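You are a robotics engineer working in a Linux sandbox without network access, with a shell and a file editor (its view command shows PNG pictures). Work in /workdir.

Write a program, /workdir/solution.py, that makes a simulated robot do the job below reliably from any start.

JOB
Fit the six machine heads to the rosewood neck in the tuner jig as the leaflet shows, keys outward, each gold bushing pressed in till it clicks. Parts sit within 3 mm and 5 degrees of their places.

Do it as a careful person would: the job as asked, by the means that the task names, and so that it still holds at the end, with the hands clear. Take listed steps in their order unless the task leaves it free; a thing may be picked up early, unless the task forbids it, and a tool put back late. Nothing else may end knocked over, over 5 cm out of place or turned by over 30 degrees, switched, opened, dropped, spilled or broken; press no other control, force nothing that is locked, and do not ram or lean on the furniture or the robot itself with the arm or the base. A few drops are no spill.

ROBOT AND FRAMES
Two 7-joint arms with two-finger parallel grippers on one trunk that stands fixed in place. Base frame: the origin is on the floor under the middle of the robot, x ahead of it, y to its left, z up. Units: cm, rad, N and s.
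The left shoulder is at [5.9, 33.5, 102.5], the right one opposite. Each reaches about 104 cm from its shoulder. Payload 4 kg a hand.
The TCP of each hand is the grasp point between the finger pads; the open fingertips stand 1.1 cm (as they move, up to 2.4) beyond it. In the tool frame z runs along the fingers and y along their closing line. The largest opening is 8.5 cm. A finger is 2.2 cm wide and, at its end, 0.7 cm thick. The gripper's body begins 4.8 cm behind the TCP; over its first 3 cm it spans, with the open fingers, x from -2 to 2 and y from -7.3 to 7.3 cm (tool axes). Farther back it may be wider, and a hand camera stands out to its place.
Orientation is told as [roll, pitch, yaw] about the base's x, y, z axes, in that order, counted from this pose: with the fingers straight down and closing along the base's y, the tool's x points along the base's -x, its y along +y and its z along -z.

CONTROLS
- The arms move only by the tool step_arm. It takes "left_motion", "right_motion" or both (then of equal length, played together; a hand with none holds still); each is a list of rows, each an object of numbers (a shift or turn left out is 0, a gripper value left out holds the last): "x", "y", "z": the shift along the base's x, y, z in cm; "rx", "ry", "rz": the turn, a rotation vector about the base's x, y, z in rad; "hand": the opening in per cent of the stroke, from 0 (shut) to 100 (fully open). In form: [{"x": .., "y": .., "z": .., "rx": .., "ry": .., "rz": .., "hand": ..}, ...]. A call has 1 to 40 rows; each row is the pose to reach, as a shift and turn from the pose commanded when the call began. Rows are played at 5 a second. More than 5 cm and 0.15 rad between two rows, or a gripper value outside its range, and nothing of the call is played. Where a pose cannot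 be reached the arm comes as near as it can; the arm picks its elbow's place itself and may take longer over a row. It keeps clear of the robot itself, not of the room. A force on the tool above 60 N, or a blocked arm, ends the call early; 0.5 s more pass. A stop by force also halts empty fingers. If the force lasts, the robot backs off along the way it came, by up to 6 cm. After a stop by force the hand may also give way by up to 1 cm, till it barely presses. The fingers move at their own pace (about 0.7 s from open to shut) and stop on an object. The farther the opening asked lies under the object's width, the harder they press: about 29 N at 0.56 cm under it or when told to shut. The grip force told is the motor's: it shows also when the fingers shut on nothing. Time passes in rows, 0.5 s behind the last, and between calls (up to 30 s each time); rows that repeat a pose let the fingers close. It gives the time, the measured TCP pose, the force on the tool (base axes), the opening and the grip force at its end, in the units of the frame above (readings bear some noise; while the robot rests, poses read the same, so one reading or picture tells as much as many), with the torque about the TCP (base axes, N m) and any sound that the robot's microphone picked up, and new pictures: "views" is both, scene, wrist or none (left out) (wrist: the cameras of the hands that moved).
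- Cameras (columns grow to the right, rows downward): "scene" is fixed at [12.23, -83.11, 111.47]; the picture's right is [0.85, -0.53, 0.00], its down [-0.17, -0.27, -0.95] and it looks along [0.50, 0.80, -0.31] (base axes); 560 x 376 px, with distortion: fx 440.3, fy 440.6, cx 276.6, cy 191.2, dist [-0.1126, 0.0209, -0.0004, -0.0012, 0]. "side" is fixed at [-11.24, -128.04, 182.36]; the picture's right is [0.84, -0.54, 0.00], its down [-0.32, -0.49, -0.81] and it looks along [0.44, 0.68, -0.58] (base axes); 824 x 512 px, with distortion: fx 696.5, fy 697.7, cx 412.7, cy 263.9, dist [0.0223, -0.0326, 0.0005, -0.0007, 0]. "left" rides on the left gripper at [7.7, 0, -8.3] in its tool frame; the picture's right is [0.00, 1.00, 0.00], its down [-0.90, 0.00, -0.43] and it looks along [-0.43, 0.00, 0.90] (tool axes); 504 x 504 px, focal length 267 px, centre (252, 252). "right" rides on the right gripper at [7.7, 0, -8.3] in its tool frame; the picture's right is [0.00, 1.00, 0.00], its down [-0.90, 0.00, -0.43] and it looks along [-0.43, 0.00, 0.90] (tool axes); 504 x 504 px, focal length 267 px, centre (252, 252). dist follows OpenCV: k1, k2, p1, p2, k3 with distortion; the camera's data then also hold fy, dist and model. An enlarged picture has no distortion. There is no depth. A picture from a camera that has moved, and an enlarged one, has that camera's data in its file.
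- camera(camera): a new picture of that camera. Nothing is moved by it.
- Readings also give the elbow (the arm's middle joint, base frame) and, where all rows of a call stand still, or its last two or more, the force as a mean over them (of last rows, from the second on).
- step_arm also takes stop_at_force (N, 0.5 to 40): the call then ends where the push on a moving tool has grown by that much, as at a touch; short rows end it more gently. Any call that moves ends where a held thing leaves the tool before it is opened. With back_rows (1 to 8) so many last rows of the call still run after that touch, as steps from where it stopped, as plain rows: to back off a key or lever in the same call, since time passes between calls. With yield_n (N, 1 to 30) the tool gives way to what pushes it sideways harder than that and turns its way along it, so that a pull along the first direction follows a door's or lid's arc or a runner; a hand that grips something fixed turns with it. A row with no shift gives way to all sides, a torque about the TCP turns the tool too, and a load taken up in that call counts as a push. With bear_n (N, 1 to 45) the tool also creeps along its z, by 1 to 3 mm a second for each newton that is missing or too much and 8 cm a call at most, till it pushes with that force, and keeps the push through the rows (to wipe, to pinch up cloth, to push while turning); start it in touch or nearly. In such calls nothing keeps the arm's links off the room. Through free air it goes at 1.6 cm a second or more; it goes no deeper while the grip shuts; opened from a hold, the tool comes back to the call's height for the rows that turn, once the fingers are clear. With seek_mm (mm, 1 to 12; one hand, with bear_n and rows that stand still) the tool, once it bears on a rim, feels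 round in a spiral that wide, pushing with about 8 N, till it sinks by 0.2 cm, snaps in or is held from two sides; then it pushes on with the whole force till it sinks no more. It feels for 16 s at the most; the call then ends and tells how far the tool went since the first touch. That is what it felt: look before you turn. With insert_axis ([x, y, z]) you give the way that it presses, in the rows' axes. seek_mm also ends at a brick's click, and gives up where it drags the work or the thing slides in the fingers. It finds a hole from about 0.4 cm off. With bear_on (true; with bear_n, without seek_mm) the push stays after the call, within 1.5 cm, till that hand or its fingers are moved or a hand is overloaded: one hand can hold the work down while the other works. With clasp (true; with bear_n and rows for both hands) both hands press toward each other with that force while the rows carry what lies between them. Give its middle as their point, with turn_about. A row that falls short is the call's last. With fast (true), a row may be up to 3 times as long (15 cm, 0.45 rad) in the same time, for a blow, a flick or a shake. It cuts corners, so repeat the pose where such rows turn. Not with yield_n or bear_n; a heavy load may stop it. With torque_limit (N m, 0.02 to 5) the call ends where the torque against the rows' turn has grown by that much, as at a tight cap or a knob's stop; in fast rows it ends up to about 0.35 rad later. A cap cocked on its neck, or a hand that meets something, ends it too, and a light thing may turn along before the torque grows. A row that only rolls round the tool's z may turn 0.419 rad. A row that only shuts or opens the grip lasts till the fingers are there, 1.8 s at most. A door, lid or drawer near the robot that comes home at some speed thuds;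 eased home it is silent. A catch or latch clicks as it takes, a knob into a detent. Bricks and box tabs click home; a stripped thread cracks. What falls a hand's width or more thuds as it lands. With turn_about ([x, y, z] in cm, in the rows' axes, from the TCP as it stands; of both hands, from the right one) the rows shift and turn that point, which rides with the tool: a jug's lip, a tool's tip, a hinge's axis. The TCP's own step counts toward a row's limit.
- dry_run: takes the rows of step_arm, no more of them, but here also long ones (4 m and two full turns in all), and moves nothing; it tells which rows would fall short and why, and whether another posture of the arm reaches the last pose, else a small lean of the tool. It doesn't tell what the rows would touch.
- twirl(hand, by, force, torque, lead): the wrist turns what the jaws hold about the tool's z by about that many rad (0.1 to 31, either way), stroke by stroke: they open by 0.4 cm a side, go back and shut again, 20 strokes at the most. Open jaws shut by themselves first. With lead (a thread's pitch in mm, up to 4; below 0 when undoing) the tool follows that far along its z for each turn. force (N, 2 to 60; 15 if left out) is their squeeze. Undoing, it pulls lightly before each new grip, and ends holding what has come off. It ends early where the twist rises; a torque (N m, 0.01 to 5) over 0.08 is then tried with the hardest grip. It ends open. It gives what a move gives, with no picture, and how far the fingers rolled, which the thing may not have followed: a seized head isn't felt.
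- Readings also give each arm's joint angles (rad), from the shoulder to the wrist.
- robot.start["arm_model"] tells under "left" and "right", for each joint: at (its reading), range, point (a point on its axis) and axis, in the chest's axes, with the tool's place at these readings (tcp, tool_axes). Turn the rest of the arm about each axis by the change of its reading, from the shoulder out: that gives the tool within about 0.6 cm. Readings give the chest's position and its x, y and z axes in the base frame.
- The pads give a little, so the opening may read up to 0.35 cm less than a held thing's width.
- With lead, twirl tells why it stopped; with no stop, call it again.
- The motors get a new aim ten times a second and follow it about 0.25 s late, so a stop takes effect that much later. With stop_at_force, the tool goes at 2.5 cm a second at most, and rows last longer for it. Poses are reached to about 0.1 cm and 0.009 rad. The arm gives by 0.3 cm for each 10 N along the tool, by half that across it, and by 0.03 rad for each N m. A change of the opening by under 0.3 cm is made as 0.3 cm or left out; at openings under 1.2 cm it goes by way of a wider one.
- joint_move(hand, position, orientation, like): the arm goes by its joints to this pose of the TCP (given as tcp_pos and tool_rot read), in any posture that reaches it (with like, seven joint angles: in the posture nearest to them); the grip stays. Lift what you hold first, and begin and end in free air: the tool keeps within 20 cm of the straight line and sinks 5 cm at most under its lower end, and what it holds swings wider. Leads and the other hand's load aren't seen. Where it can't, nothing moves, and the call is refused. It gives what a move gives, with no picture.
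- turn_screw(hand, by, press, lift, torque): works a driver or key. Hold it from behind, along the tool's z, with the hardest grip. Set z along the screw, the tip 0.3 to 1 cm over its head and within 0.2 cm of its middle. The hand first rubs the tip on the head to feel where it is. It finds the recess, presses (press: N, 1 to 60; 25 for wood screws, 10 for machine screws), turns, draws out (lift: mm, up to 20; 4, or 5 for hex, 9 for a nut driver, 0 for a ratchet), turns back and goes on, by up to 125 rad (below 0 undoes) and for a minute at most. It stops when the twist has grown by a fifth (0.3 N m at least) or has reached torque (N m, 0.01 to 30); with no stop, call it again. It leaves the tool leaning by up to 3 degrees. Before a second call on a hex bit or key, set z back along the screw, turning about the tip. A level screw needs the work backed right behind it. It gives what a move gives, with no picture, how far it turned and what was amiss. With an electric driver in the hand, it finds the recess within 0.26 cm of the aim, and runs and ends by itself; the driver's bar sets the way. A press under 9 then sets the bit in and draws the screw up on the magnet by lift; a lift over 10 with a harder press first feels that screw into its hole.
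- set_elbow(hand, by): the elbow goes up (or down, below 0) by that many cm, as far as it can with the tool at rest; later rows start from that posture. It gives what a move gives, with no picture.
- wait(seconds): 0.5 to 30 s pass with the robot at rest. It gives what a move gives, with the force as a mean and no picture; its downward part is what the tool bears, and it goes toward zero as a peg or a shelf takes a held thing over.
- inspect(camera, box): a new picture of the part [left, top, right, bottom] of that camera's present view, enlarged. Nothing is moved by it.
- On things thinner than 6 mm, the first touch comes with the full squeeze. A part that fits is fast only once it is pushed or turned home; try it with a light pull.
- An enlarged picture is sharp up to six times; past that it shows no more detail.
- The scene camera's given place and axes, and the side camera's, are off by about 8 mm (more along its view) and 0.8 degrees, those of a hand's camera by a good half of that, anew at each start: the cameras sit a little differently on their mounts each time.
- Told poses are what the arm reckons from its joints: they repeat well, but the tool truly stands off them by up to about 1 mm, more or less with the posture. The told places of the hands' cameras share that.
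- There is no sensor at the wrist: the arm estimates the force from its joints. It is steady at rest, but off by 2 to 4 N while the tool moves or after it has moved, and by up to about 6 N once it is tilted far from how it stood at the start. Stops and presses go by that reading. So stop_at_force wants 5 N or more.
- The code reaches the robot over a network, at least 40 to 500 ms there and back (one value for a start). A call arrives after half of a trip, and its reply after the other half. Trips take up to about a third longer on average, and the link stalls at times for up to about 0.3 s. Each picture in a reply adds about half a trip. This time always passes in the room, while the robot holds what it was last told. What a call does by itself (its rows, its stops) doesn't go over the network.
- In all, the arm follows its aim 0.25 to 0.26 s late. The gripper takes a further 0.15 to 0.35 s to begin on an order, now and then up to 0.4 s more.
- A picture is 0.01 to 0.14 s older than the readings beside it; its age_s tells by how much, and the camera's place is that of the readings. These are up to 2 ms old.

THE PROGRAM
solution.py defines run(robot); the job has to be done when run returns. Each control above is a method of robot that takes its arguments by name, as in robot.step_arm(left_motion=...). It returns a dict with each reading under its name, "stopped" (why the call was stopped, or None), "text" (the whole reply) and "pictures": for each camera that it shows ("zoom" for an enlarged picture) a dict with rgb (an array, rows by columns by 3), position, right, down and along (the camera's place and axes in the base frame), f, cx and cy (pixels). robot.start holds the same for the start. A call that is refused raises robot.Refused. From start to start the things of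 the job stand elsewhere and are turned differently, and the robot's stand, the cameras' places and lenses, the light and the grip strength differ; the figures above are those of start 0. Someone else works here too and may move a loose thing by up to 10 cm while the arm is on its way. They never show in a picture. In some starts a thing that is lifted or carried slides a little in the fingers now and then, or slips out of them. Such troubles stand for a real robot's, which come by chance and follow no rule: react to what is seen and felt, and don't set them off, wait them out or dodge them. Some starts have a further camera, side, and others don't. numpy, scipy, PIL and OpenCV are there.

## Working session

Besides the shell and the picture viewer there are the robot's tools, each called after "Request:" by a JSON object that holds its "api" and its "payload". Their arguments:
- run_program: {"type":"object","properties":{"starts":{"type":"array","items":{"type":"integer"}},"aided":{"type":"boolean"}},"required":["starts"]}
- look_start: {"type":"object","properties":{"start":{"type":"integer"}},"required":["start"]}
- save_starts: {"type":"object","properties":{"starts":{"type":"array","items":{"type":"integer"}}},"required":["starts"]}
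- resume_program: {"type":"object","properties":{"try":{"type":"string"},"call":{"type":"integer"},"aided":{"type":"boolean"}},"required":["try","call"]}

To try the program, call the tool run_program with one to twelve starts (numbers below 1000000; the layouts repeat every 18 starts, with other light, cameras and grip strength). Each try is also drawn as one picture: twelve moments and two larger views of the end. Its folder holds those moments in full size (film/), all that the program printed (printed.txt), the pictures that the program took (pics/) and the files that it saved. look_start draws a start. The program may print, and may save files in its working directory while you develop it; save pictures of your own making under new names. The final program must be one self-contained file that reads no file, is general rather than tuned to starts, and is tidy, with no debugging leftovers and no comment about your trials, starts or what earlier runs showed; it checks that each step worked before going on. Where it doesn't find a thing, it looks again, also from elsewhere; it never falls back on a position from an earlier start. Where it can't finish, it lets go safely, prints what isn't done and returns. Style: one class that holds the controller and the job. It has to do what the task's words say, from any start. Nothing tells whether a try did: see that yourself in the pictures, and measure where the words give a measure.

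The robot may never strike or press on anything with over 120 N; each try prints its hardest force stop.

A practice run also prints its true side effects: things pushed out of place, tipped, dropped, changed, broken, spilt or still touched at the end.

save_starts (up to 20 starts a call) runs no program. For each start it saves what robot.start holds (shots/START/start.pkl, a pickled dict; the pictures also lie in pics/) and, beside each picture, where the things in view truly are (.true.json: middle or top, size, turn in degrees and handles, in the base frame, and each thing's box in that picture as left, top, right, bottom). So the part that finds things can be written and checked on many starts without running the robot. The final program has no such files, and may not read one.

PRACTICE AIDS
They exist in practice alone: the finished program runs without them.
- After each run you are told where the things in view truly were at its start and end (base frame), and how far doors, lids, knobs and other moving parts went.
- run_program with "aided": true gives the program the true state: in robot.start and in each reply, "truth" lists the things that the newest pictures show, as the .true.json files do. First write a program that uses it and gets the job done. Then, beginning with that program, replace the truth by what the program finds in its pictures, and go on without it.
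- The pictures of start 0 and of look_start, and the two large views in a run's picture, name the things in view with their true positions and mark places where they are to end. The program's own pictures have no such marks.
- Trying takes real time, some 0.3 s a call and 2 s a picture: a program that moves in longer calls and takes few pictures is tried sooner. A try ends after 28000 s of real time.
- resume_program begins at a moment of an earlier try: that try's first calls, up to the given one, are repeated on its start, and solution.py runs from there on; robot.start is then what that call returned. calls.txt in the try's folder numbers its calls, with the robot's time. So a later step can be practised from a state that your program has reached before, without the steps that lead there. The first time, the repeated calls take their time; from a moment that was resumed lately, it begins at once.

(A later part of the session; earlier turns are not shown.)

```bash
cd /workdir && cat src/b_vision.py
```

```text
# ---------------------------------------------------------------- pictures
# A view holds a picture with its lens, the camera's pose and the pixels that nothing hides.

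def make_view(picture, mount, tool, opening):
    axes = np.c_[picture["right"], picture["down"], picture["along"]]
    told = frame(picture["position"], Rotation.from_matrix(axes).as_rotvec())
    rgb = cv2.GaussianBlur(picture["rgb"].astype(np.float32), (0, 0), 0.7)
    view = {"rgb": rgb, "f": picture["f"], "centre": np.array([picture["cx"], picture["cy"]]),
            "told": told, "camera": told @ mount, "tool": tool,
            "free": np.ones(rgb.shape[:2], np.uint8)}
    return hiding(view, [(gripper_solids(opening)[:8], tool)], 0.04)


def pixels_of(view, points):
    local = (points - view["camera"][:3, 3]) @ view["camera"][:3, :3]
    return view["f"] * local[..., :2] / np.maximum(local[..., 2:], 0.3) + view["centre"]


def pixel_size(view, point):
    """The size of a pixel at this point, in cm."""
    return max((point - view["camera"][:3, 3]) @ view["camera"][:3, 2], 1.0) / view["f"]


def hiding(view, things, margin=0.15):
    """The view without the pixels that these (solids, pose) cover."""
    free = view["free"].copy()
    for solids, pose in things:
        for solid in solids + np.array([0, 0, 0, 1, 1, 1, 1]) * margin:
            outline = pixels_of(view, place(pose, corners_of(solid)))
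            cv2.fillConvexPoly(free, cv2.convexHull(outline.astype(np.int32)), 0)
    return {**view, "free": free}


def sample(image, pixels, blend=cv2.INTER_LINEAR):
    """The image's values at these pixels; 0 outside it."""
    count = pixels.size // 2
    spots = np.zeros((-(-count // 1024) * 1024 + 1024, 2), np.float32)
    spots[:count] = pixels.reshape(-1, 2) - 0.5
    values = cv2.remap(image, spots.reshape(-1, 1024, 2), None, blend)
    return values.reshape(len(spots), -1)[:count].reshape(pixels.shape[:-1] + image.shape[2:])


def is_free(view, pixels):
    return sample(view["free"], pixels, cv2.INTER_NEAREST) > 0


def outline_in(view, thing, pose, solid=True):
    """The model's outline as this view sees it: points, their outward normals, which show."""
    edges = thing["edges"]
    sight = unit(place(inverse(pose), view["camera"][:3, 3]) - edges[:, :3])
    normals = unit(np.cross(edges[:, 3:6], sight))
    normals[np.sum(normals * edges[:, 6:9], 1) < 0] *= -1
    points = edges[:, :3] + edges[:, 9:] * normals
    shows = np.abs(np.sum(sight * edges[:, 3:6], 1)) < 0.95
    if solid:
        steps = np.r_[0.12, np.arange(0.3, 4.5, 0.3)][:, None, None]
        shows &= depth_in(thing["solids"], points + steps * sight).min(0) > -0.04
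    return place(pose, points), normals @ pose[:3, :3].T, shows


def edge_profiles(view, thing, pose, reach):
    """Across the outline at each visible point: offsets in cm, and the picture's contrast there."""
    points, normals, shows = outline_in(view, thing, pose)
    size = pixel_size(view, pose[:3, 3])
    pixels = pixels_of(view, points)
    across = pixels_of(view, points + size * normals) - pixels
    along = across[:, ::-1] * (1, -1)
    steps = np.arange(-np.ceil(reach / size) - 2, np.ceil(reach / size) + 2.1, 0.5)
    spots = pixels[:, None] + steps[:, None] * across[:, None]
    colours = sum(sample(view["rgb"], spots + side * along[:, None]) for side in (-1, 0, 1)) / 3
    colours = np.sqrt(colours + 8)
    contrast = np.linalg.norm(colours[:, 4:] - colours[:, :-4], axis=2)
    free = is_free(view, spots)
    contrast *= free[:, 4:] & free[:, :-4]
    shows &= is_free(view, pixels)
    return points[shows], normals[shows], steps[2:-2] * size, contrast[shows], size


def fit(thing, pose, views, reach=0.3, slack=(1, 1, 1, 0.5, 0.5, 0.5), pivot=(0, 0, 0)):
    """Move the model onto the edges in the views. Gives its pose and the share that is borne out.

    slack is how far it may be expected to move: in cm at the pivot along the base's axes, and in
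    rad about them.
    """
    prior = pose
    stiffness = np.diag(1 / np.square(slack, dtype=float))
    for width in np.geomspace(reach / 2, 0.025, 4):
        found = [edge_profiles(view, thing, pose, 2.5 * width) for view in views]
        origin, change = place(pose, pivot), np.zeros(6)
        astray = np.r_[origin - place(prior, pivot), turn_between(prior, pose)]
        for _ in range(6):
            matrix, pull = stiffness.copy(), -stiffness @ astray
            for points, normals, offsets, contrast, size in found:
                slopes = np.c_[normals, np.cross(points - origin, normals)]
                spread = max(width, size)
                near = np.exp(-0.5 * ((offsets - (slopes @ change)[:, None]) / spread) ** 2)
                peaks = contrast ** 4 / (contrast.max(1, keepdims=True) ** 4 + 0.05) * near
                weights = peaks.max(1, initial=0) / (0.02 + 2 * spread) ** 2
                aims = peaks @ offsets / (peaks.sum(1) + 1e-9)
                matrix += slopes.T @ (slopes * weights[:, None])
                pull += slopes.T @ (aims * weights)
            change = np.linalg.solve(matrix, pull)
        pose = frame(change[:3]) @ turned(pose, change[3:], origin)
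    return pose, support(thing, pose, views)


def support(thing, pose, views):
    """The share of the model's visible outline that has an edge of the pictures on it.

    Each view may be off by the little that the arm errs about its camera's place.
    """
    total, count = 0, 0
    nudges = np.array([(*nudge, 0) for nudge in itertools.product((-0.05, 0, 0.05), repeat=2)])
    for view in views:
        _, normals, offsets, contrast, size = edge_profiles(view, thing, pose, 0.18)
        shifts = nudges @ view["camera"][:3, :3].T @ normals.T
        best = (contrast * (np.abs(offsets - shifts[..., None]) <= max(0.04, 0.7 * size))).max(2)
        total += (np.minimum(best / 0.8, 1) * (best / (contrast.max(1) + 1e-6)) ** 2).sum(1).max()
        count += len(normals)
    return total / max(count, 0.25 * len(thing["edges"]))


def warmth(view):
    red, _, blue = np.moveaxis(view["rgb"], 2, 0)
    return (red - blue) / (view["rgb"].sum(2) + 30)


def lightness(view):
    values = np.log(view["rgb"][..., 0] + view["rgb"][..., 1] + 20)
    return values - np.median(values[view["free"] > 0])


def box(half_x, low_y, high_y, x=0.0):
    return [(x - half_x, low_y), (x + half_x, low_y), (x + half_x, high_y), (x - half_x, high_y)]


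# How the flat things look from above: the measure, the extent, the height of the face over the
# model's origin, and the polygons to paint with their values.
JIG_LOOK = (warmth, (9.5, 13), POCKET_DEPTH,
            [(box(8, -20, 10.3), 0.25), (box(4.3, -7, 7), -0.35)]
            + [(box(1.2, y - 1.1, y + 1.1, x), 0.15) for x, y, _ in SEATS])
NECK_LOOK = (lightness, (5.5, 11), HEADSTOCK,
             [(HEADSTOCK_OUTLINE, 0.6), (box(2.2, -12, -9.8), -0.4)]
             + [(box(0.45, y - 0.45, y + 0.45, x), -1.0) for x, y, _ in SEATS])
BOARD_LOOK = (warmth, (17, 11), 0.0, [(box(15.5, -9.5, 9.5), 0.15), (box(15.1, -9.1, 9.1), -0.2)])


def find_flat(look, views, middle, span, heights, yaws, cell=0.25):
    """The pose within span of middle where a flat thing's look fits best, and how well it does."""
    measure, extent, face, polygons = look
    cells = np.round(np.array(extent) / cell).astype(int)
    template = np.zeros(2 * cells[::-1] + 1, np.float32)
    for polygon, value in polygons:
        corners = np.round((np.array(polygon) / cell + cells) * 16).astype(np.int32)
        cv2.fillPoly(template, [corners], value, shift=4)
    template = cv2.GaussianBlur(template, (0, 0), 0.8)
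    half = int((span + max(extent)) / cell)
    steps = np.arange(-half, half + 1) * cell
    grid = np.stack([*np.meshgrid(steps, steps), np.zeros((len(steps),) * 2)], -1)
    images = [measure(view) for view in views]
    best = (None, -1.0)
    for height in heights:
        origin = np.array([middle[0], middle[1], height])
        total, count = 0, 1e-3
        for view, image in zip(views, images):
            pixels = pixels_of(view, grid + origin + face * UP)
            free = is_free(view, pixels)
            total, count = total + sample(image, pixels) * free, count + free
        mosaic = cv2.GaussianBlur((total / count).astype(np.float32), (0, 0), 0.8)
        mosaic[::2, ::2] += 0.03
        for yaw in yaws:
            turn = cv2.getRotationMatrix2D((half, half), yaw / DEG, 1)
            upright = cv2.warpAffine(mosaic, turn, mosaic.shape, borderMode=cv2.BORDER_REFLECT)
            scores = cv2.matchTemplate(upright, template, cv2.TM_CCOEFF_NORMED)
            _, score, _, spot = cv2.minMaxLoc(scores)
            if score > best[1]:
                best = (flat(origin, yaw) @ frame((*(spot + cells - half) * cell, 0)), score)
    return best

def calibrated(views, jig):
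    """The camera's true place on its mount and the jig's pose, from views all round the plate."""
    spots, seen = JIG["edges"][::9, :3], []
    for view in views:
        rough, _ = find_flat(JIG_LOOK, [view], jig[:3, 3], 3, jig[2, 3] + np.arange(-1.5, 1.6, 0.5),
                             [yaw_of(jig)], 0.2)
        fitted, _ = fit(JIG, rough, [view], 0.5, (1, 1, 1, 0.03, 0.03, 0.05))
        seen.append(pixels_of(view, place(fitted, spots)))

    def misses(values):
        mount, points = frame(values[:3], values[3:6]), place(flat(values[6:9], values[9]), spots)
        errors = [(pixels_of({**view, "camera": view["told"] @ mount}, points) - pixels).ravel()
                  * pixel_size(view, jig[:3, 3]) for view, pixels in zip(views, seen)]
        return np.r_[np.concatenate(errors), 0.3 * values[:3], 15 * values[3:6]]

    start = np.r_[np.zeros(6), jig[:3, 3], yaw_of(jig)]
    values = least_squares(misses, start, loss="soft_l1", f_scale=0.1).x
    return frame(values[:3], values[3:6]), flat(values[6:9], values[9]), np.std(misses(values))


def blurred(view, image, width, point):
    return cv2.GaussianBlur(image, (0, 0), width / pixel_size(view, point))


def ivory_spots(view, point):
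    white = np.log(view["rgb"].min(2) + 20)
    return blurred(view, white, 0.25, point) - blurred(view, white, 1.0, point)


def goldness(view):
    red, green, blue = np.moveaxis(view["rgb"], 2, 0)
    return np.clip((np.minimum(red, green) - blue) / (green + 20) * 5 - 1.25, 0, 1)


def bright_spots(view, point):
    bright = np.log(view["rgb"][..., 0] + 40) + 0.4 * goldness(view)
    return 1.5 * (blurred(view, bright, 0.5, point) - blurred(view, bright, 1.2, point))


def busyness(view, point):
    """Where the picture has edges close by."""
    colours = blurred(view, np.sqrt(view["rgb"] + 8), 0.06, point)
    slope = np.sqrt(sum(np.gradient(colours, axis=axis) ** 2 for axis in (0, 1)).sum(2))
    return blurred(view, np.minimum(slope / pixel_size(view, point) / 8, 1), 0.25, point)


def seen_in(views, images, points, doubt=0.7):
    """What the views agree on at these points: their mean less their scatter."""
    total, squares, count = 0, 0, 1e-6
    for view, image in zip(views, images):
        pixels = pixels_of(view, points)
        free = is_free(view, pixels)
        values = sample(image, pixels) * free
        total, squares, count = total + values, squares + values ** 2, count + free
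    scatter = np.sqrt(np.maximum(squares / count - (total / count) ** 2, 0))
    return (total / (count + 0.5) - doubt * scatter) * (count > 1.5)


def landmarks(thing, views, middle, span, floor, count):
    """The likeliest spots within span of middle for a head's key or for a bushing."""
    middle = np.array([middle[0], middle[1], floor + 1.5])
    steps = [np.arange(-reach, reach, 0.25) for reach in np.broadcast_to(span, 2)]
    grid = middle + np.stack(np.meshgrid(*steps, np.arange(-1.0, 3.7, 0.35)), -1).reshape(-1, 3)
    images = [(ivory_spots if thing is HEAD else bright_spots)(view, middle) for view in views]
    grid = grid[seen_in(views, images, grid) > 0.05]
    weights = 1.0
    if thing is BUSHING:
        golds = [blurred(view, goldness(view), 0.7, middle) for view in views]
        weights = np.minimum(seen_in(views, golds, grid, -1) / 0.04, 1)
    found = []
    while len(grid) and len(found) < count:
        scores = seen_in(views, images, grid) * weights
        if scores.max() < 0.08:
            break
        found.append((grid[np.argmax(scores)], scores.max()))
        for view, image in zip(views, images):
            spot = pixels_of(view, found[-1][0]).astype(int).tolist()
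            cv2.circle(image, spot, int(1.05 / pixel_size(view, found[-1][0])), 0, -1)
    return found


def attitudes(tilts, step, spins):
    """Rotation matrices, spread evenly over these tilts, with so many spins about the axis."""
    angles = [(heading, tilt, spin - heading) for tilt in tilts
              for heading in np.linspace(0, 2 * np.pi, int(2 * np.pi * np.sin(tilt) / step) + 2)[1:]
              for spin in np.arange(spins) * 2 * np.pi / spins]
    return Rotation.from_euler("ZYZ", angles).as_matrix()


HEAD_TURNS = attitudes(np.arange(0, 151, 15) * DEG, 15 * DEG, 30)
HEAD_SKELETON = np.array([(2, 0, 0.9), (0.8, 0.8, 1.2), (0.8, -0.8, 1.2), (-0.8, 0.8, 1.2),
                          (-0.8, -0.8, 1.2), (0, 0, 1.6), (0, 0, 2.4), (0, 0, 3.2), (0, 0, 3.8)])
BUSHING_TURNS = attitudes(np.array([45, 90, 135]) * DEG, 40 * DEG, 1)
LEVEL = (1, 1, 1, 0.003, 0.003, 0.5)


def hull_of(thing, pose):
    return place(pose, np.vstack([corners_of(solid) for solid in thing["solids"]]))


def posed(turn, landmark, spot):
    pose = np.eye(4)
    pose[:3, :3], pose[:3, 3] = turn, spot - turn @ landmark
    return pose


def best_of(thing, fits, floor):
    """The best borne out of the fits that do not sink into the floor."""
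    fits = [each for each in fits if hull_of(thing, each[0])[:, 2].min() > floor - 0.35]
    return max(fits, key=lambda each: each[1], default=(np.eye(4), 0.0))


def head_at(views, key, floor):
    """The pose of the head whose key is at this spot, and its support."""
    points = key + np.einsum("nij,mj->nmi", HEAD_TURNS, HEAD_SKELETON - KEY)
    ranks = seen_in(views, [busyness(view, key) for view in views], points).mean(1)
    ranks[points[..., 2].min(1) < floor - 0.4] = 0
    fits = [(np.eye(4), 0.0)]
    while len(fits) < 16 and ranks.max() > 0:
        best = np.argmax(ranks)
        ranks[np.linalg.norm(points - points[best], axis=2).max(1) < 1.1] = 0
        fits.append(fit(HEAD, posed(HEAD_TURNS[best], KEY, key), views, 0.6))
    return best_of(HEAD, fits, floor)


def bushing_at(views, spot, floor):
    """The pose of the bushing at this spot, and its support. Standing is likelier than lying."""
    standing = [fit(BUSHING, frame(spot + rise * UP, (tilt, 0, 0)) @ frame((0, 0, -middle)),
                    views, 0.4, LEVEL)
                for tilt, middle in ((0, 1.4), (np.pi, 0.6)) for rise in (-0.4, 0, 0.4)]
    lying = [fit(BUSHING, posed(turn, 0.8 * UP, spot - 0.2 * UP), views, 0.5)
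             for turn in BUSHING_TURNS]
    fits = [(pose, share + 0.06 * (pose[2, 2] < 0)) for pose, share in standing]
    return best_of(BUSHING, fits + [(pose, share - 0.04) for pose, share in lying], floor)


def heads_in(views, middle, span, floor, count):
    """Up to count heads within span of middle, the best borne out first."""
    fits = []
    for key, _ in landmarks(HEAD, views, middle, span, floor, 3 * count + 2):
        if all(share < 0.7 or depth_in(HEAD["solids"], place(inverse(pose), key)) > 0.6
               for pose, share in fits):
            fits.append(head_at(views, key, floor))
    kept = []
    for pose, share in sorted(fits, key=lambda each: -each[1]):
        spots = place(pose, [KEY, (0, 0, 0.65), (0, 0, 3)])
        if all(depth_in(HEAD["solids"], place(inverse(other), spots)).min() > 0.3
               for other, _ in kept):
            kept.append((pose, share))
    return kept[:count]
```

```bash
cd /workdir && cat src/c_planning.py
```

```text
# ---------------------------------------------------------------- planning

MAP_CORNER, MAP_CELL, MAP_SHAPE = np.array([10.0, -80.0]), 0.1, (1600, 1100)


def map_cells(points):
    return (points[..., :2] - MAP_CORNER) / MAP_CELL


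def height_map(things, floor):
    """The height of what stands on the table, cell by cell."""
    heights = np.full(MAP_SHAPE, floor, np.float32)
    hulls = [place(pose, corners_of(solid)) for thing, pose in things for solid in thing["solids"]]
    for hull in sorted(hulls, key=lambda points: points[:, 2].max()):
        outline = cv2.convexHull(map_cells(hull).astype(np.int32))
        cv2.fillConvexPoly(heights, outline, max(float(hull[:, 2].max()), floor))
    return heights


def widened(heights, margin):
    size = 2 * round(margin / MAP_CELL) + 1
    return cv2.dilate(heights, cv2.getStructuringElement(cv2.MORPH_ELLIPSE, (size, size)))


def headroom(heights, points):
    """How high the lowest of each set of points is over the map."""
    return (points[..., 2] - sample(heights, map_cells(points), cv2.INTER_NEAREST)).min(-1)


def gripper_skin(width, opening):
    """Points on the gripper, whose fingers sweep from this opening to that width."""
    solids = np.vstack([gripper_solids(opening), gripper_solids(width)[:2]])
    points = []
    for solid in solids:
        finger = solid[2] > 0
        half = solid[3:6] + (0 if finger else 0.25)
        axes = [np.linspace(-1, 1, int(2 * size / (0.8 if finger else 1.6)) + 2) for size in half]
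        grid = np.array(list(itertools.product(*axes)))
        points.append(solid[:3] + grid[np.abs(grid).max(1) == 1] * half)
    return np.vstack(points)


def strain(hand, tools):
    """How awkward these poses are for the arm; infinite where it cannot take them."""
    reach = np.linalg.norm(wrists_of(tools) - SHOULDER[hand], axis=-1)
    twist = np.abs(twist_of(hand, tools))
    cost = 0.25 * np.maximum(reach - 70, 0) + 0.04 * np.maximum(45 - reach, 0) + (twist / 2.4) ** 4
    return np.where((reach > 28) & (reach < 72.3) & (twist < 155 * DEG), cost, np.inf)


def lean_of(tools):
    return np.arctan2(tools[..., 2, 0], -tools[..., 2, 2])


def posture_cost(tools):
    """The strain of these poses of the left hand, and how far they are from upright."""
    lean, roll = lean_of(tools), np.abs(tools[..., 2, 1])
    cost = strain(LEFT, tools) + (lean / 0.9) ** 4 + (roll / 0.25) ** 2
    return np.where((lean > -45 * DEG) & (lean < 68 * DEG) & (roll < 0.42), cost, np.inf)


def opening_for(thing):
    return thing["width"] + 1.2


# Shifts of the fingers in the plane of their pads, from where the middle of their end is at the
# middle of the stretch to be held.
GRIP_SHIFTS = np.array([frame((across, 0, deeper)) for across in np.arange(-0.9, 1.0, 0.15)
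                        for deeper in np.arange(-0.15, 1.3, 0.15)])


def looseness(thing, grips):
    """How poorly these grips hold the part; infinite where they miss it or run into it."""
    tip = tip_reach(thing["width"])
    line = np.linspace(*thing["span"], 9)[:, None] * UP
    local = (line - grips[:, None, :3, 3]) @ grips[:, :3, :3]
    bite = np.minimum(1.1 - np.abs(local[..., 0]), tip - local[..., 2])
    ends = grips[:, 2] @ np.array([(x, 0, z, 1) for x in (-1.1, 1.1) for z in (tip, tip - 4)]).T
    cost = 4 * (1 - np.clip(bite / 0.5, 0, 1).mean(1))
    return np.where((bite.max(1) > 0.2) & (ends.min(1) > thing["shoulder"]), cost, np.inf)


def crowding(tools, skin, maps):
    """How near the gripper comes to the things around; infinite where it would touch them."""
    points = skin @ tools[:, :3, :3].transpose(0, 2, 1) + tools[:, None, :3, 3]
    tight, loose = (headroom(heights, points) for heights in maps)
    cost = 4 * np.maximum(0.3 - tight, 0) + np.clip(0.1 - loose, 0, 1)
    return np.where(tight > 0.08, cost, np.inf)


def grip_options(thing, pose, targets, maps):
    """Ways to take the part from its pose to one of the (pose, cost) targets, the best first.

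    Each is the tool's pose in the part's frame and the index of the target.
    """
    middle, tip = np.mean(thing["span"]) * UP, tip_reach(thing["width"]) * UP
    grips = np.array([with_point_at(tool_pose((0, 0, 0), heading, lean), tip, middle)
                      for heading in np.arange(0, 360, 15) * DEG
                      for lean in np.arange(-165, 180, 7.5) * DEG])
    ends = np.array([target for target, _ in targets])[:, None] @ grips
    costs = (posture_cost(pose @ grips) + posture_cost(ends) + ((lean_of(ends) - 0.35) / 0.6) ** 2
             + np.array([cost for _, cost in targets])[:, None])
    skin = gripper_skin(thing["width"], opening_for(thing))
    options = []
    for index in np.argsort(costs, axis=None)[:1500]:
        target, grip = np.unravel_index(index, costs.shape)
        if costs[target, grip] >= min([option[0] for option in options], default=np.inf) - 0.5:
            break
        shifted = grips[grip] @ GRIP_SHIFTS
        totals = costs[target, grip] + looseness(thing, shifted)
        for start in (pose, targets[target][0]):
            shifted, totals = shifted[np.isfinite(totals)], totals[np.isfinite(totals)]
            totals = totals + crowding(start @ shifted, skin, maps) if len(totals) else totals
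        if np.isfinite(totals).any():
            options.append((totals.min(), shifted[np.argmin(totals)], target))
    return sorted(options, key=lambda option: option[0])


def resting(thing, attitude_pose, spot):
    """The part in this attitude with its middle over the spot, just touching its level."""
    pose = with_point_at(attitude_pose, thing["middle"], spot)
    return raised(pose, spot[2] - hull_of(thing, pose)[:, 2].min())


def upright_rests(thing, spot):
    """Ways to stand the part at the spot; a head is best left with its key along x."""
    return [(resting(thing, flat(spot, yaw), spot), 2.0 * (thing is HEAD) * np.sin(yaw) ** 2)
            for yaw in np.arange(0, 360, 30) * DEG]


def lying_rests(thing, pose, spot):
    """Ways to lay the part at the spot; it is best left with its top toward the arm."""
    tilt, swing = tilt_of(pose), swing_of(unit(pose[:3, 2] + (1e-3, 0, 0)))
    rests = []
    for aim in np.array([90, 100, 110]) * DEG if tilt > 115 * DEG else [tilt]:
        for yaw in np.arange(0, 360, 20) * DEG:
            if thing is BUSHING:
                turns = [flat(spot, yaw) @ frame(turn=(0, aim, 0)) @ flat(spot, spin)
                         for spin in np.arange(0, 360, 45) * DEG]
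            else:
                turns = [flat(spot, yaw) @ frame(turn=unit(swing) * (aim - tilt)) @ pose]
            for turn in turns:
                for drop in (0.05, 0.3):
                    cost = 1 + turn[0, 2] + 3 * drop + 2 * abs(aim - np.pi / 2)
                    rests.append((raised(resting(thing, turn, spot), drop), cost))
    return rests


def viewpoint(point, heading=None, offset=(0, 0), height=19.0):
    """An easy pose for the left camera to see the point from, near this offset from over it."""
    outward = flat(point, bearing(LEFT, point))
    heading = bearing(LEFT, point) if heading is None else heading
    backs = np.arange(-12, 20)
    tools = np.array([looking(place(outward, (offset[0] - back, offset[1], height)), point, heading)
                      for back in backs])
    return tools[np.argmin(strain(LEFT, tools) + (backs / 5) ** 2)]
```

```bash
cd /workdir && sed -n 1,330p src/d_job.py
```

```text
# ---------------------------------------------------------------- the job

PARKED = {LEFT: tool_pose((55, 30, 105), 0, 0.3), RIGHT: tool_pose((38, -42, 105), 120 * DEG, 0)}
HOME_JOINTS = [0.0, 0.3, 0.0, 1.7, 0.0, 0.9, 0.0]
SLIDING = (1, 1, 0.02, 0.002, 0.002, 0.1)
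ON_NECK = BODY_HEIGHT + HEADSTOCK - SLEEVE


class TunerFitter:
    """Holds what is known of the scene and works through the leaflet.

    A step that finds something amiss raises RuntimeError; the loop above it then frees the hand,
    looks afresh and tries again.
    """

    def __init__(self, robot):
        self.robot = robot
        self.reading = dict(robot.start)
        self.aim = {hand: self.tool(hand) for hand in (LEFT, RIGHT)}
        self.mount, self.lens = np.eye(4), None
        self.table = self.jig = self.neck = self.board = None
        self.loose = []
        self.held = None
        self.seated, self.pressed, self.neck_laid = set(), set(), False
        self.surveys = 0

    # ------------------------------------------------------------ moving

    def tool(self, hand):
        turn = Rotation.from_euler("xyz", self.reading[hand + "_tool_rot"]).as_rotvec()
        return frame(self.reading[hand + "_tcp_pos"], turn) @ FINGERS_DOWN

    def opening(self, hand):
        return self.reading[hand + "_opening"]

    def move(self, hand, goals, opening=None, step=4.0, touch=None, bearing_on=False):
        """Go through the goals, at most till the force grows by touch. Tells if they were reached.

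        Rows count from the last commanded pose, which is not told. It is kept in self.aim and
        corrected by the readings whenever the hand is free.
        """
        path = path_through(hand, [self.aim[hand], *goals], step) + goals[-1:]
        limit = {} if touch is None else {"stop_at_force": touch}
        while path:
            count = 40 if np.linalg.norm(turn_between(path[0], path[:20][-1])) < 1 else 20
            part, path = path[:count], path[count:]
            rows = rows_along(self.aim[hand], part, opening)
            reply = self.robot.step_arm(**{hand + "_motion": rows}, **limit)
            self.reading.update(reply)
            self.aim[hand] = part[-1]
            log("move", hand, part[-1][:3, 3], self.tool(hand)[:3, 3] - part[-1][:3, 3], turn_between(part[-1], self.tool(hand)), self.reading[hand + "_contact_force"], self.opening(hand), reply["stopped"], [line for line in reply["text"].split("\n") if "reach" in line or "heard" in line])  #DBG
            if reply["stopped"] or "out of reach" in reply["text"]:
                self.aim[hand] = self.tool(hand)
                return False
        if not bearing_on:
            aim, tool = self.aim[hand], self.tool(hand)
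            share = 1.0 if distance(aim, tool) > 0.22 else 0.25
            aim = turned(aim, share * turn_between(aim, tool), aim[:3, 3])
            self.aim[hand] = frame(share * (tool[:3, 3] - aim[:3, 3])) @ aim
        return True

    def route(self, start, goal):
        """Up, across above all that stands on the table, and down to the goal."""
        level = self.table + (12.5 if self.held else 10)
        lifted = [raised(pose, level - pose[2, 3]) for pose in (start, goal) if pose[2, 3] < level]
        return lifted + [goal]

    def travel(self, hand, goal, opening=None):
        step = 2.5 if self.held else 4.0
        if not self.move(hand, self.route(self.aim[hand], goal), opening, step):
            raise RuntimeError(f"the {hand} hand was stopped on its way")

    def shift(self, hand, goal, opening=None, step=1.0):
        """A short straight move near the work."""
        if not self.move(hand, [goal], opening, step, touch=12):
            raise RuntimeError(f"the {hand} hand met something")

    def set_opening(self, hand, opening):
        rows = rows_along(self.aim[hand], [self.aim[hand]] * 3, opening)
        self.reading.update(self.robot.step_arm(**{hand + "_motion": rows}))
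        log("grip", hand, opening, self.opening(hand), self.reading["stopped"], self.reading[hand + "_contact_force"])  #DBG
        return self.opening(hand)

    def in_reach(self, hand, goals):
        path = path_through(hand, [self.aim[hand], *goals], 40, 0.5)[:40]
        reply = self.robot.dry_run(**{hand + "_motion": rows_along(self.aim[hand], path)})
        log("dry", reply["text"][:200])  #DBG
        return "fall short" not in reply["text"]

    def park(self, hand):
        """Take the hand aside, and the left arm into a posture with room to turn either way."""
        tool = self.tool(hand)
        if tool[2, 3] < 97:
            self.move(hand, [raised(self.aim[hand], 97 - tool[2, 3])])
        turn = Rotation.from_matrix((PARKED[hand] @ FINGERS_DOWN)[:3, :3]).as_euler("xyz")
        like = HOME_JOINTS if hand == LEFT else list(self.reading["right_joint angles"])
        self.reading.update(self.robot.joint_move(
            hand=hand, position=PARKED[hand][:3, 3].tolist(), orientation=turn.tolist(), like=like))
        self.aim[hand] = self.tool(hand)
        log("park", hand, self.aim[hand][:3, 3], self.reading[hand + "_joint angles"])  #DBG

    # ------------------------------------------------------------ looking

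    def look(self, point=None, half=5.0):
        """The left camera's view, enlarged to half a width round the point if there is one."""
        tool = self.tool(LEFT)
        if point is None:
            picture = self.robot.camera(camera=LEFT)["pictures"][LEFT]
        else:
            whole = {**self.lens, "camera": tool @ self.lens["in_tool"] @ self.mount}
            size = int(np.clip(half / pixel_size(whole, point), 42, whole["centre"].min()))
            u, v = np.clip(pixels_of(whole, point), size, 2 * whole["centre"] - size).astype(int)
            box = [int(u - size), int(v - size), int(u + size), int(v + size)]
            picture = self.robot.inspect(camera=LEFT, box=box)["pictures"]["zoom"]
        view = make_view(picture, self.mount, tool, self.opening(LEFT))
        if point is None:
            self.lens = {"f": view["f"], "centre": view["centre"],
                         "in_tool": inverse(tool) @ view["told"]}
        return view

    def look_from(self, tool, point=None, half=5.0):
        self.travel(LEFT, tool, None if self.held else STROKE)
        return self.without_held(self.look(point, half))

    def look_round(self, point, half=5.0):
        """Three close views of a point, all from the side that is away from the clutter."""
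        point = np.array([point[0], point[1], max(point[2], self.table + 2)])
        aside = np.clip(self.board[1, 3] + 2 - point[1], -6, 0)
        return [self.look_from(viewpoint(point, offset=(out, side + aside)), point, half)
                for out, side in ((1, 5.5), (-6, 0), (1, -5.5))]

    def without_held(self, view):
        if not self.held:
            return view
        thing, in_tool = self.held
        return hiding(view, [(thing["solids"], view["tool"] @ in_tool)], 0.3)

    def find_jig(self):
        """Find the plate from high up; look from other places if it does not show."""
        for x, height in ((62, 112), (70, 116), (56, 108)):
            views = []
            for y in (25, 5, -15):
                eye = np.array([x, y, height])
                self.move(LEFT, [raised(self.aim[LEFT], max(90 - self.aim[LEFT][2, 3], 0)),
                                 looking(eye, eye - UP, -np.pi / 2)])
                views.append(self.without_held(self.look()))
            levels = np.arange(68, 84.0) if self.jig is None else [self.jig[2, 3]]
            jig, score = find_flat(JIG_LOOK, views, (68, 0), 28, levels, np.arange(-30, 31, 5) * DEG)
            log("jig", jig[:3, 3], score)  #DBG
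            if score > 0.5:
                self.jig, self.table = jig, jig[2, 3] - JIG_BASE
                return
        raise RuntimeError("the jig was not found")

    def calibrate(self):
        """Find how the left camera truly sits, from views of the plate all round."""
        for _ in range(3):
            self.find_jig()
            middle = self.jig[:3, 3]
            views = [self.look_from(viewpoint(middle, bearing(LEFT, middle) + twist, offset),
                                    middle, 9.5)
                     for twist, offset in ((-2.2, (0, 0)), (-1.1, (0, 0)), (0, (2, 0)),
                                           (1.9, (0, 0)), (0, (-9, 0)))]
            mount, jig, error = calibrated(views, self.jig)
            log("calibrated", mount[:3, 3], turn_between(np.eye(4), mount), jig[:3, 3], yaw_of(jig), error)  #DBG
            if error < 0.06:
                self.mount, self.jig, self.table = mount, jig, jig[2, 3] - JIG_BASE
                return
        raise RuntimeError("the views of the jig do not agree")

    def head_place(self, seat):
        return self.jig @ HEAD_PLACES[seat]

    def refit_jig(self, views, reach=0.4):
        """Measure the plate in these views. Tells whether it is where it was."""
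        covers = [(HEAD["solids"], self.head_place(seat)) for seat in self.seated]
        jig, share = fit(JIG, self.jig, [hiding(view, covers, 0.2) for view in views], reach,
                         SLIDING)
        log("refit jig", jig[:3, 3] - self.jig[:3, 3], yaw_of(jig), share)  #DBG
        if share > 0.5:
            self.jig = jig
        return share > 0.5

    def locate_jig(self):
        """Measure the plate from close by, and search for it if it has been moved."""
        for _ in range(3):
            views = self.look_round(self.jig[:3, 3], 9.0)
            if self.refit_jig(views, 0.8):
                return views
            self.find_jig()
        raise RuntimeError("the jig was not found again")

    def survey(self, thing):
        """Look over the work area, from other places each time, and list the loose parts."""
        self.surveys += 1
        x, y = self.jig[:2, 3] + np.array([(-7, -1), (-4, -9), (-10, -5)])[self.surveys % 3 - 1]
        views = []
        for index in range(7):
            eye = np.array([x + 4 * (-1) ** index, y + 7.5 * index, self.table + 28])
            views.append(self.look_from(looking(eye, eye - UP, -np.pi / 2)))
        yaws = np.arange(-30, 31, 3) * DEG
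        board, _ = find_flat(BOARD_LOOK, views, (x, y + 27), 22, [self.table + BOARD_HEIGHT], yaws)
        self.board, _ = fit(BOARD, board, views, 0.5, SLIDING)
        if not self.neck_laid:
            neck, _ = find_flat(NECK_LOOK, views, (x - 8, y), 20, [self.table], yaws)
            self.neck, _ = fit(NECK, neck, views, 0.5, SLIDING)
        middle, span = (x, y + 16), (24, 32)
        self.loose = []
        if not self.neck_laid:
            covers = [(HEAD["solids"], self.head_place(seat)) for seat in self.seated]
            covers.append((NECK["solids"], self.neck))
            views = [hiding(view, covers, 0.25) for view in views]
            heads = heads_in(views, middle, span, self.table, len(SEATS) - len(self.seated))
            self.loose = [(HEAD, pose) for pose, share in heads if share > 0.4]
            log("heads", [(place(pose, HEAD["middle"]).round(1), round(tilt_of(pose) / DEG), round(share, 2)) for pose, share in heads])  #DBG
            covers = [(HEAD["solids"], pose) for _, pose in self.loose]
        elif self.surveys % 2:
            covers = [(POST["solids"], self.head_place(seat)) for seat in self.seated]
            covers += [(BUSHING["solids"], raised(self.head_place(seat), ON_NECK))
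                       for seat in self.pressed]
        else:
            covers = [(NECK["solids"], self.neck)]
            covers += [(HEAD["solids"], self.head_place(seat)) for seat in self.seated]
        views = [hiding(view, covers, 0.25) for view in views]
        count = len(SEATS) - len(self.pressed) + 2 * (thing is BUSHING)
        spots = landmarks(BUSHING, views, middle, span, self.table, count)
        log("bushings", [(spot.round(1), round(score, 2)) for spot, score in spots], "board", self.board[:3, 3], "neck", self.neck[:3, 3])  #DBG
        self.loose += [(BUSHING, flat(spot - 1.3 * UP, 0)) for spot, _ in spots]

    def examine(self, thing, pose):
        """The exact pose of the part that is expected here, from close views."""
        middle = place(pose, thing["middle"])
        views = self.look_round(middle, 5.5 if thing is HEAD else 4.0)
        if thing is HEAD:
            found = [fit(HEAD, pose, views, 0.5)]
            if found[0][1] < 0.7:
                covers = [(HEAD["solids"], self.head_place(seat)) for seat in self.seated]
                covers += [(other["solids"], at) for other, at in self.loose]
                views = [hiding(view, covers, 0.1) for view in views]
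                found += heads_in(views, middle, 4.0, self.table, 1)
        else:
            found = [bushing_at(views, spot, self.table)
                     for spot, _ in landmarks(BUSHING, views, middle, 1.5, self.table, 1)]
        pose, share = best_of(thing, found, self.table)
        log("examined", thing["name"], pose[:3, 3], tilt_of(pose) / DEG, yaw_of(pose) / DEG, share)  #DBG
        if share < 0.58:
            raise RuntimeError(f"a {thing['name']} is not where it was")
        return levelled(pose) if tilt_of(pose) < 3 * DEG else pose

    def examine_held(self, view):
        """Measure how the held part sits in the fingers, in which it may have slid."""
        thing, in_tool = self.held
        if abs(self.opening(LEFT) - thing["width"]) > 0.3:
            raise RuntimeError(f"the {thing['name']} has left the fingers")
        pose, pivot = view["tool"] @ in_tool, np.mean(thing["span"]) * UP
        slack = (0.3, 0.3, 0.1, 0.04, 0.04, 0.15)
        found = fit(thing, pose, [view], 0.4, slack, pivot)
        if found[1] < 0.65:
            starts = [raised(turned(pose, turn * view["tool"][:3, 1], place(pose, pivot)), -drop)
                      for turn in (-0.25, 0, 0.25) for drop in (0, 0.4, 0.8)]
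            fits = [fit(thing, start, [view], 0.8, slack, pivot) for start in starts]
            found = max([found] + [(at, share - 0.05) for at, share in fits],
                        key=lambda each: each[1])
        log("held", place(inverse(view["tool"]), place(found[0], pivot)), place(found[0], pivot) - place(pose, pivot), turn_between(pose, found[0]) / DEG, found[1])  #DBG
        if found[1] < 0.4:
            raise RuntimeError(f"the {thing['name']} sits badly in the fingers")
        self.held = (thing, inverse(view["tool"]) @ found[0])
        return found[0]

    # ------------------------------------------------------------ handling the small parts

    def scene(self):
        things = [(JIG, self.jig), (NECK, self.neck), (BOARD, self.board)] + self.loose
        things += [(HEAD, self.head_place(seat)) for seat in self.seated]
        return things + [(BUSHING, raised(self.head_place(seat), ON_NECK)) for seat in self.pressed]

    def free_spot(self):
        """The place on the board with the most room round it, within easy reach."""
        level = self.board[2, 3]
        bare = np.abs(height_map(self.scene(), self.table) - level) < 0.05
        room = cv2.distanceTransform(bare.astype(np.uint8), cv2.DIST_L2, 5) * MAP_CELL
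        spots = np.argwhere(room > 0.5)[:, ::-1] * MAP_CELL + MAP_CORNER
        liked = place(self.board, (-7, -2, 0))[:2]
        scores = np.minimum(room[room > 0.5], 6) - 0.1 * np.linalg.norm(spots - liked, axis=1)
        return np.r_[spots[np.argmax(scores)], level]

    def plan(self, thing, pose):
        """A grip, where to take the part with it, and the seat if that is its final place.

        A part that cannot go straight to its place is first stood, or else laid, on the board.
        """
        if thing is HEAD:
            seats = sorted(set(range(len(SEATS))) - self.seated)
            places = [(self.head_place(seat), 1.0 * (SEATS[seat][0] < 0)) for seat in seats]
        else:
            seats = [min(self.seated - self.pressed)] * 24
            places = [(self.head_place(seats[0]) @ flat((ON_NECK + 0.3) * UP, spin), 0.0)
                      for spin in np.arange(24) * 15 * DEG]
        spot = self.free_spot()
        heights = height_map(self.scene(), self.table)
        clutter = height_map([(CLUTTER, self.board)], self.table)
        maps = widened(heights, 0.25), np.maximum(widened(heights, 0.7), clutter)
        stages = [places, upright_rests(thing, spot)]
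        if tilt_of(pose) > 55 * DEG:
            stages.append(lying_rests(thing, pose, spot))
        options = [(cost + 4 * stage, grip, targets[index][0], None if stage else seats[index])
                   for stage, targets in enumerate(stages)
                   for cost, grip, index in grip_options(thing, pose, targets, maps)[:8]]
        for cost, grip, target, seat in sorted(options, key=lambda option: option[0]):
            start, end = pose @ grip, target @ grip
            log("plan", round(cost, 2), seat, start[:3, 3], attitude(LEFT, start)[2] / DEG, lean_of(start) / DEG, "->", end[:3, 3], attitude(LEFT, end)[2] / DEG, lean_of(end) / DEG, looseness(thing, grip[None]), tilt_of(target) / DEG)  #DBG
            if self.in_reach(LEFT, self.route(self.aim[LEFT], start) + self.route(start, end)):
                return grip, target, seat
        raise RuntimeError(f"there is no way to grip a {thing['name']}")

    def pick(self, thing, pose, grip):
        """Check from just above that the part is still there, and take it."""
        opening, tool = opening_for(thing), pose @ grip
        lowest = place(tool, gripper_skin(thing["width"], opening))[:, 2].min()
        self.travel(LEFT, raised(tool, max(self.table + 6.2 - lowest, 2)), opening)
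        view = self.look(place(pose, thing["middle"]), 4.5)
        moved, share = fit(thing, pose, [view], 0.5, (0.5, 0.5, 0.02, 0.005, 0.005, 0.05))
        log("hover", moved[:3, 3] - pose[:3, 3], share)  #DBG
        if share < 0.45:
            raise RuntimeError(f"a {thing['name']} has been moved")
        tool = frame((moved @ grip)[:3, 3] - tool[:3, 3]) @ tool if thing is HEAD \
            else frame(moved[:3, 3] - pose[:3, 3]) @ tool
        self.shift(LEFT, tool)
        if abs(self.set_opening(LEFT, 0) - thing["width"]) > 0.22:
```

```bash
cd /workdir && sed -n 331,800p src/d_job.py; cat src/z_dev.py; cat build.py
```

```text
            raise RuntimeError(f"the fingers did not close on a {thing['name']}")
        in_tool = inverse(self.tool(LEFT)) @ moved
        off_middle = place(in_tool, np.mean(thing["span"]) * UP)[1]
        self.held = (thing, frame((0, -off_middle, 0)) @ in_tool)

    def tool_for(self, target):
        """The tool's pose that has the held part at the target; a bushing may have any spin."""
        thing, in_tool = self.held
        return target @ inverse(in_tool)

    def release(self, height=3.0):
        thing, self.held = self.held[0], None
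        self.set_opening(LEFT, opening_for(thing))
        self.move(LEFT, [raised(self.aim[LEFT], height)], step=1.0)

    def set_down(self, target):
        """Put the held part at rest on the board."""
        thing = self.held[0]
        self.travel(LEFT, raised(self.tool_for(target), 5))
        self.examine_held(self.look(place(raised(target, 5), thing["middle"]), 4.5))
        self.shift(LEFT, raised(self.tool_for(target), 1))
        self.move(LEFT, [self.tool_for(target)], step=0.2, touch=6)
        self.release()
        self.loose.insert(0, (thing, target))

    def seat_head(self, seat):
        """Lower the held head into its pocket, and let go only when it is on the floor."""
        self.travel(LEFT, self.tool_for(raised(self.head_place(seat), 4.5)))
        for attempt in range(8):
            self.shift(LEFT, self.tool_for(raised(self.head_place(seat), 1.4)))
            view = self.look(self.head_place(seat)[:3, 3], 6.5)
            self.examine_held(view)
            if not self.refit_jig([self.without_held(view)]):
                self.locate_jig()
                self.travel(LEFT, self.tool_for(raised(self.head_place(seat), 4.5)))
                continue
            target = self.head_place(seat)
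            goal = self.tool_for(frame(probing(attempt)) @ target)
            self.move(LEFT, [raised(goal, 0.9), raised(goal, -0.1)], step=0.25, touch=10,
                      bearing_on=True)
            height = self.tool(LEFT)[2, 3] - goal[2, 3]
            log("seat", attempt, self.tool(LEFT)[:3, 3] - goal[:3, 3])  #DBG
            if height < 0.22:
                head = self.examine_held(self.look(target[:3, 3], 6.5))
                log("seated", head[:3, 3] - target[:3, 3], turn_between(target, head) / DEG)  #DBG
                if distance(head, target) < 0.3 and tilt_of(head) < 5 * DEG:
                    self.release()
                    self.seated.add(seat)
                    return
        raise RuntimeError("a machine head does not go into its pocket")

    def thread_bushing(self, seat, spin):
        """Lower the held bushing over its post, and let go only when it is well down."""
        post = self.head_place(seat)

        def over(height, offset=(0, 0, 0)):
            return self.tool_for(flat(post[:3, 3] + height * UP + offset, spin))

        aside = -1.7 * unit(over(0)[:3, 0] * (1, 1, 0))
        self.travel(LEFT, over(POST_TOP + 1.5, aside))
        for attempt in range(8):
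            self.shift(LEFT, over(POST_TOP + 0.6, aside))
            view = self.look(place(post, POST_TOP * UP), 5.0)
            self.examine_held(view)
            post = self.measure_post(self.without_held(view), seat)
            offset = probing(attempt)
            goal = over(POST_TOP - 0.55, offset)
            self.move(LEFT, [over(POST_TOP + 0.4, offset), goal], step=0.25, touch=10,
                      bearing_on=True)
            log("thread", attempt, self.tool(LEFT)[:3, 3] - goal[:3, 3])  #DBG
            if self.tool(LEFT)[2, 3] - goal[2, 3] < 0.25:
                goal = over(ON_NECK + 0.3, offset)
                self.move(LEFT, [goal], step=0.3, touch=8, bearing_on=True)
                log("threaded", self.tool(LEFT)[:3, 3] - goal[:3, 3])  #DBG
                if self.tool(LEFT)[2, 3] - goal[2, 3] < 0.5:
                    self.release(2.5)
                    return
            self.move(LEFT, [over(POST_TOP + 0.6, offset)], step=1.0)
        raise RuntimeError("a bushing does not go onto its post")

    def measure_post(self, view, seat):
        """Where the post stands: first the neck by its free holes, then the post's own tip."""
        covers = [(BUSHING["solids"], raised(self.head_place(other), ON_NECK))
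                  for other in self.pressed]
        view = hiding(view, covers)
        start = self.head_place(seat)
        post, share = fit(POST, start, [view], 0.35, (0.3, 0.3, 0.02, 0.002, 0.002, 0.002))
        log("post", post[:3, 3] - start[:3, 3], share)  #DBG
        if share < 0.4:
            raise RuntimeError("a post is not where it was")
        return post

    def press_bushing(self, seat):
        """Press the bushing on this post home, with the fingertips astride the post."""
        start = raised(self.head_place(seat), ON_NECK)
        top = place(start, BUSHING_TOP * UP)
        heading = bearing(LEFT, top)
        tools = np.array([with_corner_at(tool_pose(top, heading, lean), 0.9, top)
                          for lean in np.arange(10, 36, 2.5) * DEG])
        tool = tools[np.argmin(strain(LEFT, tools) + lean_of(tools))]
        inward = -flat(top, heading)[:3, 0]
        for force in (28, 34, 40):
            self.shift(LEFT, raised(tool, 2.0), 2.6)
            bushing, share = fit(BUSHING, start, [self.look(top, 4.0)], 0.4,
                                 (0.3, 0.3, 0.1, 0.005, 0.005, 0.005))
            log("on post", bushing[:3, 3] - start[:3, 3], share)  #DBG
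            if share < 0.5:
                raise RuntimeError("a bushing is not on its post")
            tool = with_corner_at(tool, 0.9, np.r_[bushing[:2, 3], top[2]])
            self.shift(LEFT, raised(tool, 0.4), 1.6)
            self.set_opening(LEFT, 0.9)
            self.move(LEFT, [frame(0.9 * inward - 5 * UP) @ tool], step=0.15, touch=force,
                      bearing_on=True)
            clicked = any(word in self.reading["text"] for word in ("snap", "click"))
            self.move(LEFT, [raised(tool, 0.6)], step=0.5)
            if clicked:
                self.move(LEFT, [raised(tool, 3.0)], 1.6, step=1.0)
                self.pressed.add(seat)
                return
        raise RuntimeError("a bushing does not click")

    def free_hand(self):
        """After trouble: put down what the left hand still holds, and take it up and away."""
        if self.held and self.opening(LEFT) > 0.3:
            thing, in_tool = self.held
            target = resting(thing, self.tool(LEFT) @ in_tool, self.free_spot())
            self.move(LEFT, self.route(self.aim[LEFT], raised(self.tool_for(target), 4)), step=2.5)
            self.move(LEFT, [self.tool_for(target)], step=0.3, touch=6)
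        self.held = None
        self.set_opening(LEFT, max(self.opening(LEFT), 1.6) + 0.8)
        self.park(LEFT)

    def bring(self, thing):
        """Take the next loose part of this kind one step nearer to its place."""
        if not any(other is thing for other, _ in self.loose):
            self.survey(thing)
        ours = [index for index, (other, _) in enumerate(self.loose) if other is thing]
        if not ours:
            raise RuntimeError(f"no loose {thing['name']} was found")
        index = min(ours, key=lambda index: tilt_of(self.loose[index][1]) > 15 * DEG)
        pose = self.examine(thing, self.loose.pop(index)[1])
        grip, target, seat = self.plan(thing, pose)
        self.pick(thing, pose, grip)
        if seat is None:
            self.set_down(target)
        elif thing is HEAD:
            self.seat_head(seat)
        else:
            self.thread_bushing(seat, yaw_of(target))
            self.press_bushing(seat)

    def persist(self, done, step, tries):
        """Repeat the step till done() holds, starting afresh after each trouble."""
        for _ in range(tries):
            if done():
                return
            try:
                step()
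            except (RuntimeError, self.robot.Refused) as trouble:
                print("Trying again:", trouble)
                log("TROUBLE", trouble)  #DBG
                self.free_hand()
                self.loose = []
        if not done():
            raise RuntimeError("too many tries failed")

    # ------------------------------------------------------------ the leaflet's steps

    def check_heads(self):
        """Look which pockets hold a head as they should."""
        views = self.locate_jig()
        self.seated = set()
        for seat in range(len(SEATS)):
            target = self.head_place(seat)
            head, share = fit(HEAD, target, views, 0.4)
            turn = np.linalg.norm(turn_between(target, head))
            log("check", seat, head[:3, 3] - target[:3, 3], turn_between(target, head) / DEG, share)  #DBG
            if share > 0.55 and distance(head, target) < 0.3 and turn < 7 * DEG:
                self.seated.add(seat)

    def seat_next_head(self):
        self.bring(HEAD)
        if len(self.seated) == len(SEATS):
            self.check_heads()

    def take_neck(self):
        """Grip the neck at its balance point with the right hand and lift it over the posts."""
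        holes = place(self.neck, HEADSTOCK * UP)
        watch = viewpoint(holes, -np.pi / 2, height=22)
        self.measure_neck(self.look_from(watch, holes, 9.0), SLIDING)
        balance = np.array([0, NECK_BALANCE, 0.4])
        grips = [with_corner_at(tool_pose(balance, np.pi / 2, lean), NECK_WIDTH,
                                balance + (0, np.sign(lean) * 0.6, 0))
                 for lean in np.array([15, 25, 5, -15]) * DEG]
        laid = raised(self.jig, BODY_HEIGHT)
        grip = min(grips, key=lambda grip: max(strain(RIGHT, np.array([self.neck, laid]) @ grip)
                                               .max(), 0.3))
        self.travel(RIGHT, raised(self.neck @ grip, 5), 7.2)
        self.measure_neck(self.look(holes, 9.0), SLIDING)
        self.shift(RIGHT, self.neck @ grip)
        if abs(self.set_opening(RIGHT, 0) - NECK_WIDTH) > 0.4:
            raise RuntimeError("the fingers did not close on the neck")
        in_tool = inverse(self.tool(RIGHT)) @ self.neck
        rise = self.jig[2, 3] + POST_TOP + 1.5 - self.neck[2, 3]
        if not self.move(RIGHT, [raised(self.aim[RIGHT], rise)], step=1.0):
            raise RuntimeError("the neck could not be lifted")
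        return in_tool

    def measure_neck(self, view, slack, start=None):
        start = self.neck if start is None else start
        neck, share = fit(NECK, start, [view], 0.7, slack, (0, NECK_BALANCE, 0))
        log("neck", neck[:3, 3], neck[:3, 3] - start[:3, 3], turn_between(start, neck) / DEG, share)  #DBG
        if share < 0.5:
            raise RuntimeError("the neck is not where it should be")
        self.neck = neck

    def lay_neck(self):
        """Lower the neck over the six posts and into the cradle."""
        in_tool = self.take_neck()
        tips = place(self.jig, POST_TOP * UP)
        view = self.look_from(viewpoint(tips, -np.pi / 2, height=20), tips, 8.5)
        if not self.refit_jig([view]):
            raise RuntimeError("the jig is not where it was")
        posts = [self.measure_post(view, seat)[:3, 3] for seat in range(len(SEATS))]
        astray = np.array(posts) - place(self.jig, SEATS)
        target = frame((astray.max(0) + astray.min(0)) * (0.5, 0.5, 0)) @ self.jig
        in_grip = (0.3, 0.4, 0.15, 0.03, 0.004, 0.02)

        def lower_to(height, **options):
            nonlocal in_tool
            if not self.move(RIGHT, [raised(target, height) @ inverse(in_tool)], **options):
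                log("neck stopped")  #DBG
            if abs(self.opening(RIGHT) - NECK_WIDTH) > 0.5:
                raise RuntimeError("the neck has left the fingers")
            self.measure_neck(self.look(tips, 8.5), in_grip, self.tool(RIGHT) @ in_tool)
            return self.neck[2, 3] - target[2, 3] - height

        for _ in range(5):
            for height in (POST_TOP + 1.5, POST_TOP + 0.6):
                lower_to(height, step=1.5)
                in_tool = inverse(self.tool(RIGHT)) @ self.neck
            if lower_to(POST_TOP - 1.0, step=0.3, touch=10, bearing_on=True) > 0.5:
                continue
            if lower_to(BODY_HEIGHT, step=0.3, touch=10, bearing_on=True) < 0.4:
                break
        else:
            raise RuntimeError("the neck does not go over the posts")
        self.set_opening(RIGHT, 7.2)
        self.move(RIGHT, [raised(self.aim[RIGHT], 6)], step=1.0)
        self.measure_neck(self.look(tips, 8.5), in_grip, raised(target, BODY_HEIGHT))
        self.park(RIGHT)
        self.neck_laid = True

    def work(self):
        for hand in (RIGHT, LEFT):
            self.park(hand)
        self.calibrate()
        self.survey(HEAD)
        self.persist(lambda: len(self.seated) == len(SEATS), self.seat_next_head, 24)
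        self.lay_neck()
        self.persist(lambda: len(self.pressed) == len(SEATS), lambda: self.bring(BUSHING), 24)
        self.park(LEFT)


def probing(attempt):
    """No offset for the first two attempts at a fit, then small ones all round."""
    angle = 2.4 * attempt
    return 0.09 * (attempt > 1) * np.array([np.cos(angle), np.sin(angle), 0])


def run(robot):
    TunerFitter(robot).work()

import sys; sys.path.insert(0,'/workdir')
import rec, traceback
np.set_printoptions(precision=2,suppress=True,linewidth=250,legacy='1.25')
LOG={'f':None,'robot':None}
def log(*a):
    r=LOG['robot']
    def f(x):
        if isinstance(x,(float,np.floating)): return '%.2f'%x
        return str(x)
    print('[%d]'%r.i,*map(f,a),file=LOG['f'],flush=True)
_run=run
def run(robot):
    robot=rec.Rec(robot); LOG['f']=open('log.txt','w'); LOG['robot']=robot
    try: _run(robot)
    except Exception: log(traceback.format_exc()); print(traceback.format_exc()[-400:])
import sys,re
dev=len(sys.argv)<2
s=''.join(open('/workdir/src/'+f).read() for f in('a_geometry.py','b_vision.py','c_planning.py','d_job.py'))
if dev:
    s+=open('/workdir/src/z_dev.py').read()
    open('/workdir/devsol.py','w').write(s)
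else:
    s=''.join(l for l in s.splitlines(True) if '#DBG' not in l)
open('/workdir/solution.py','w').write(s)
print(len(s.splitlines()),'lines')
```

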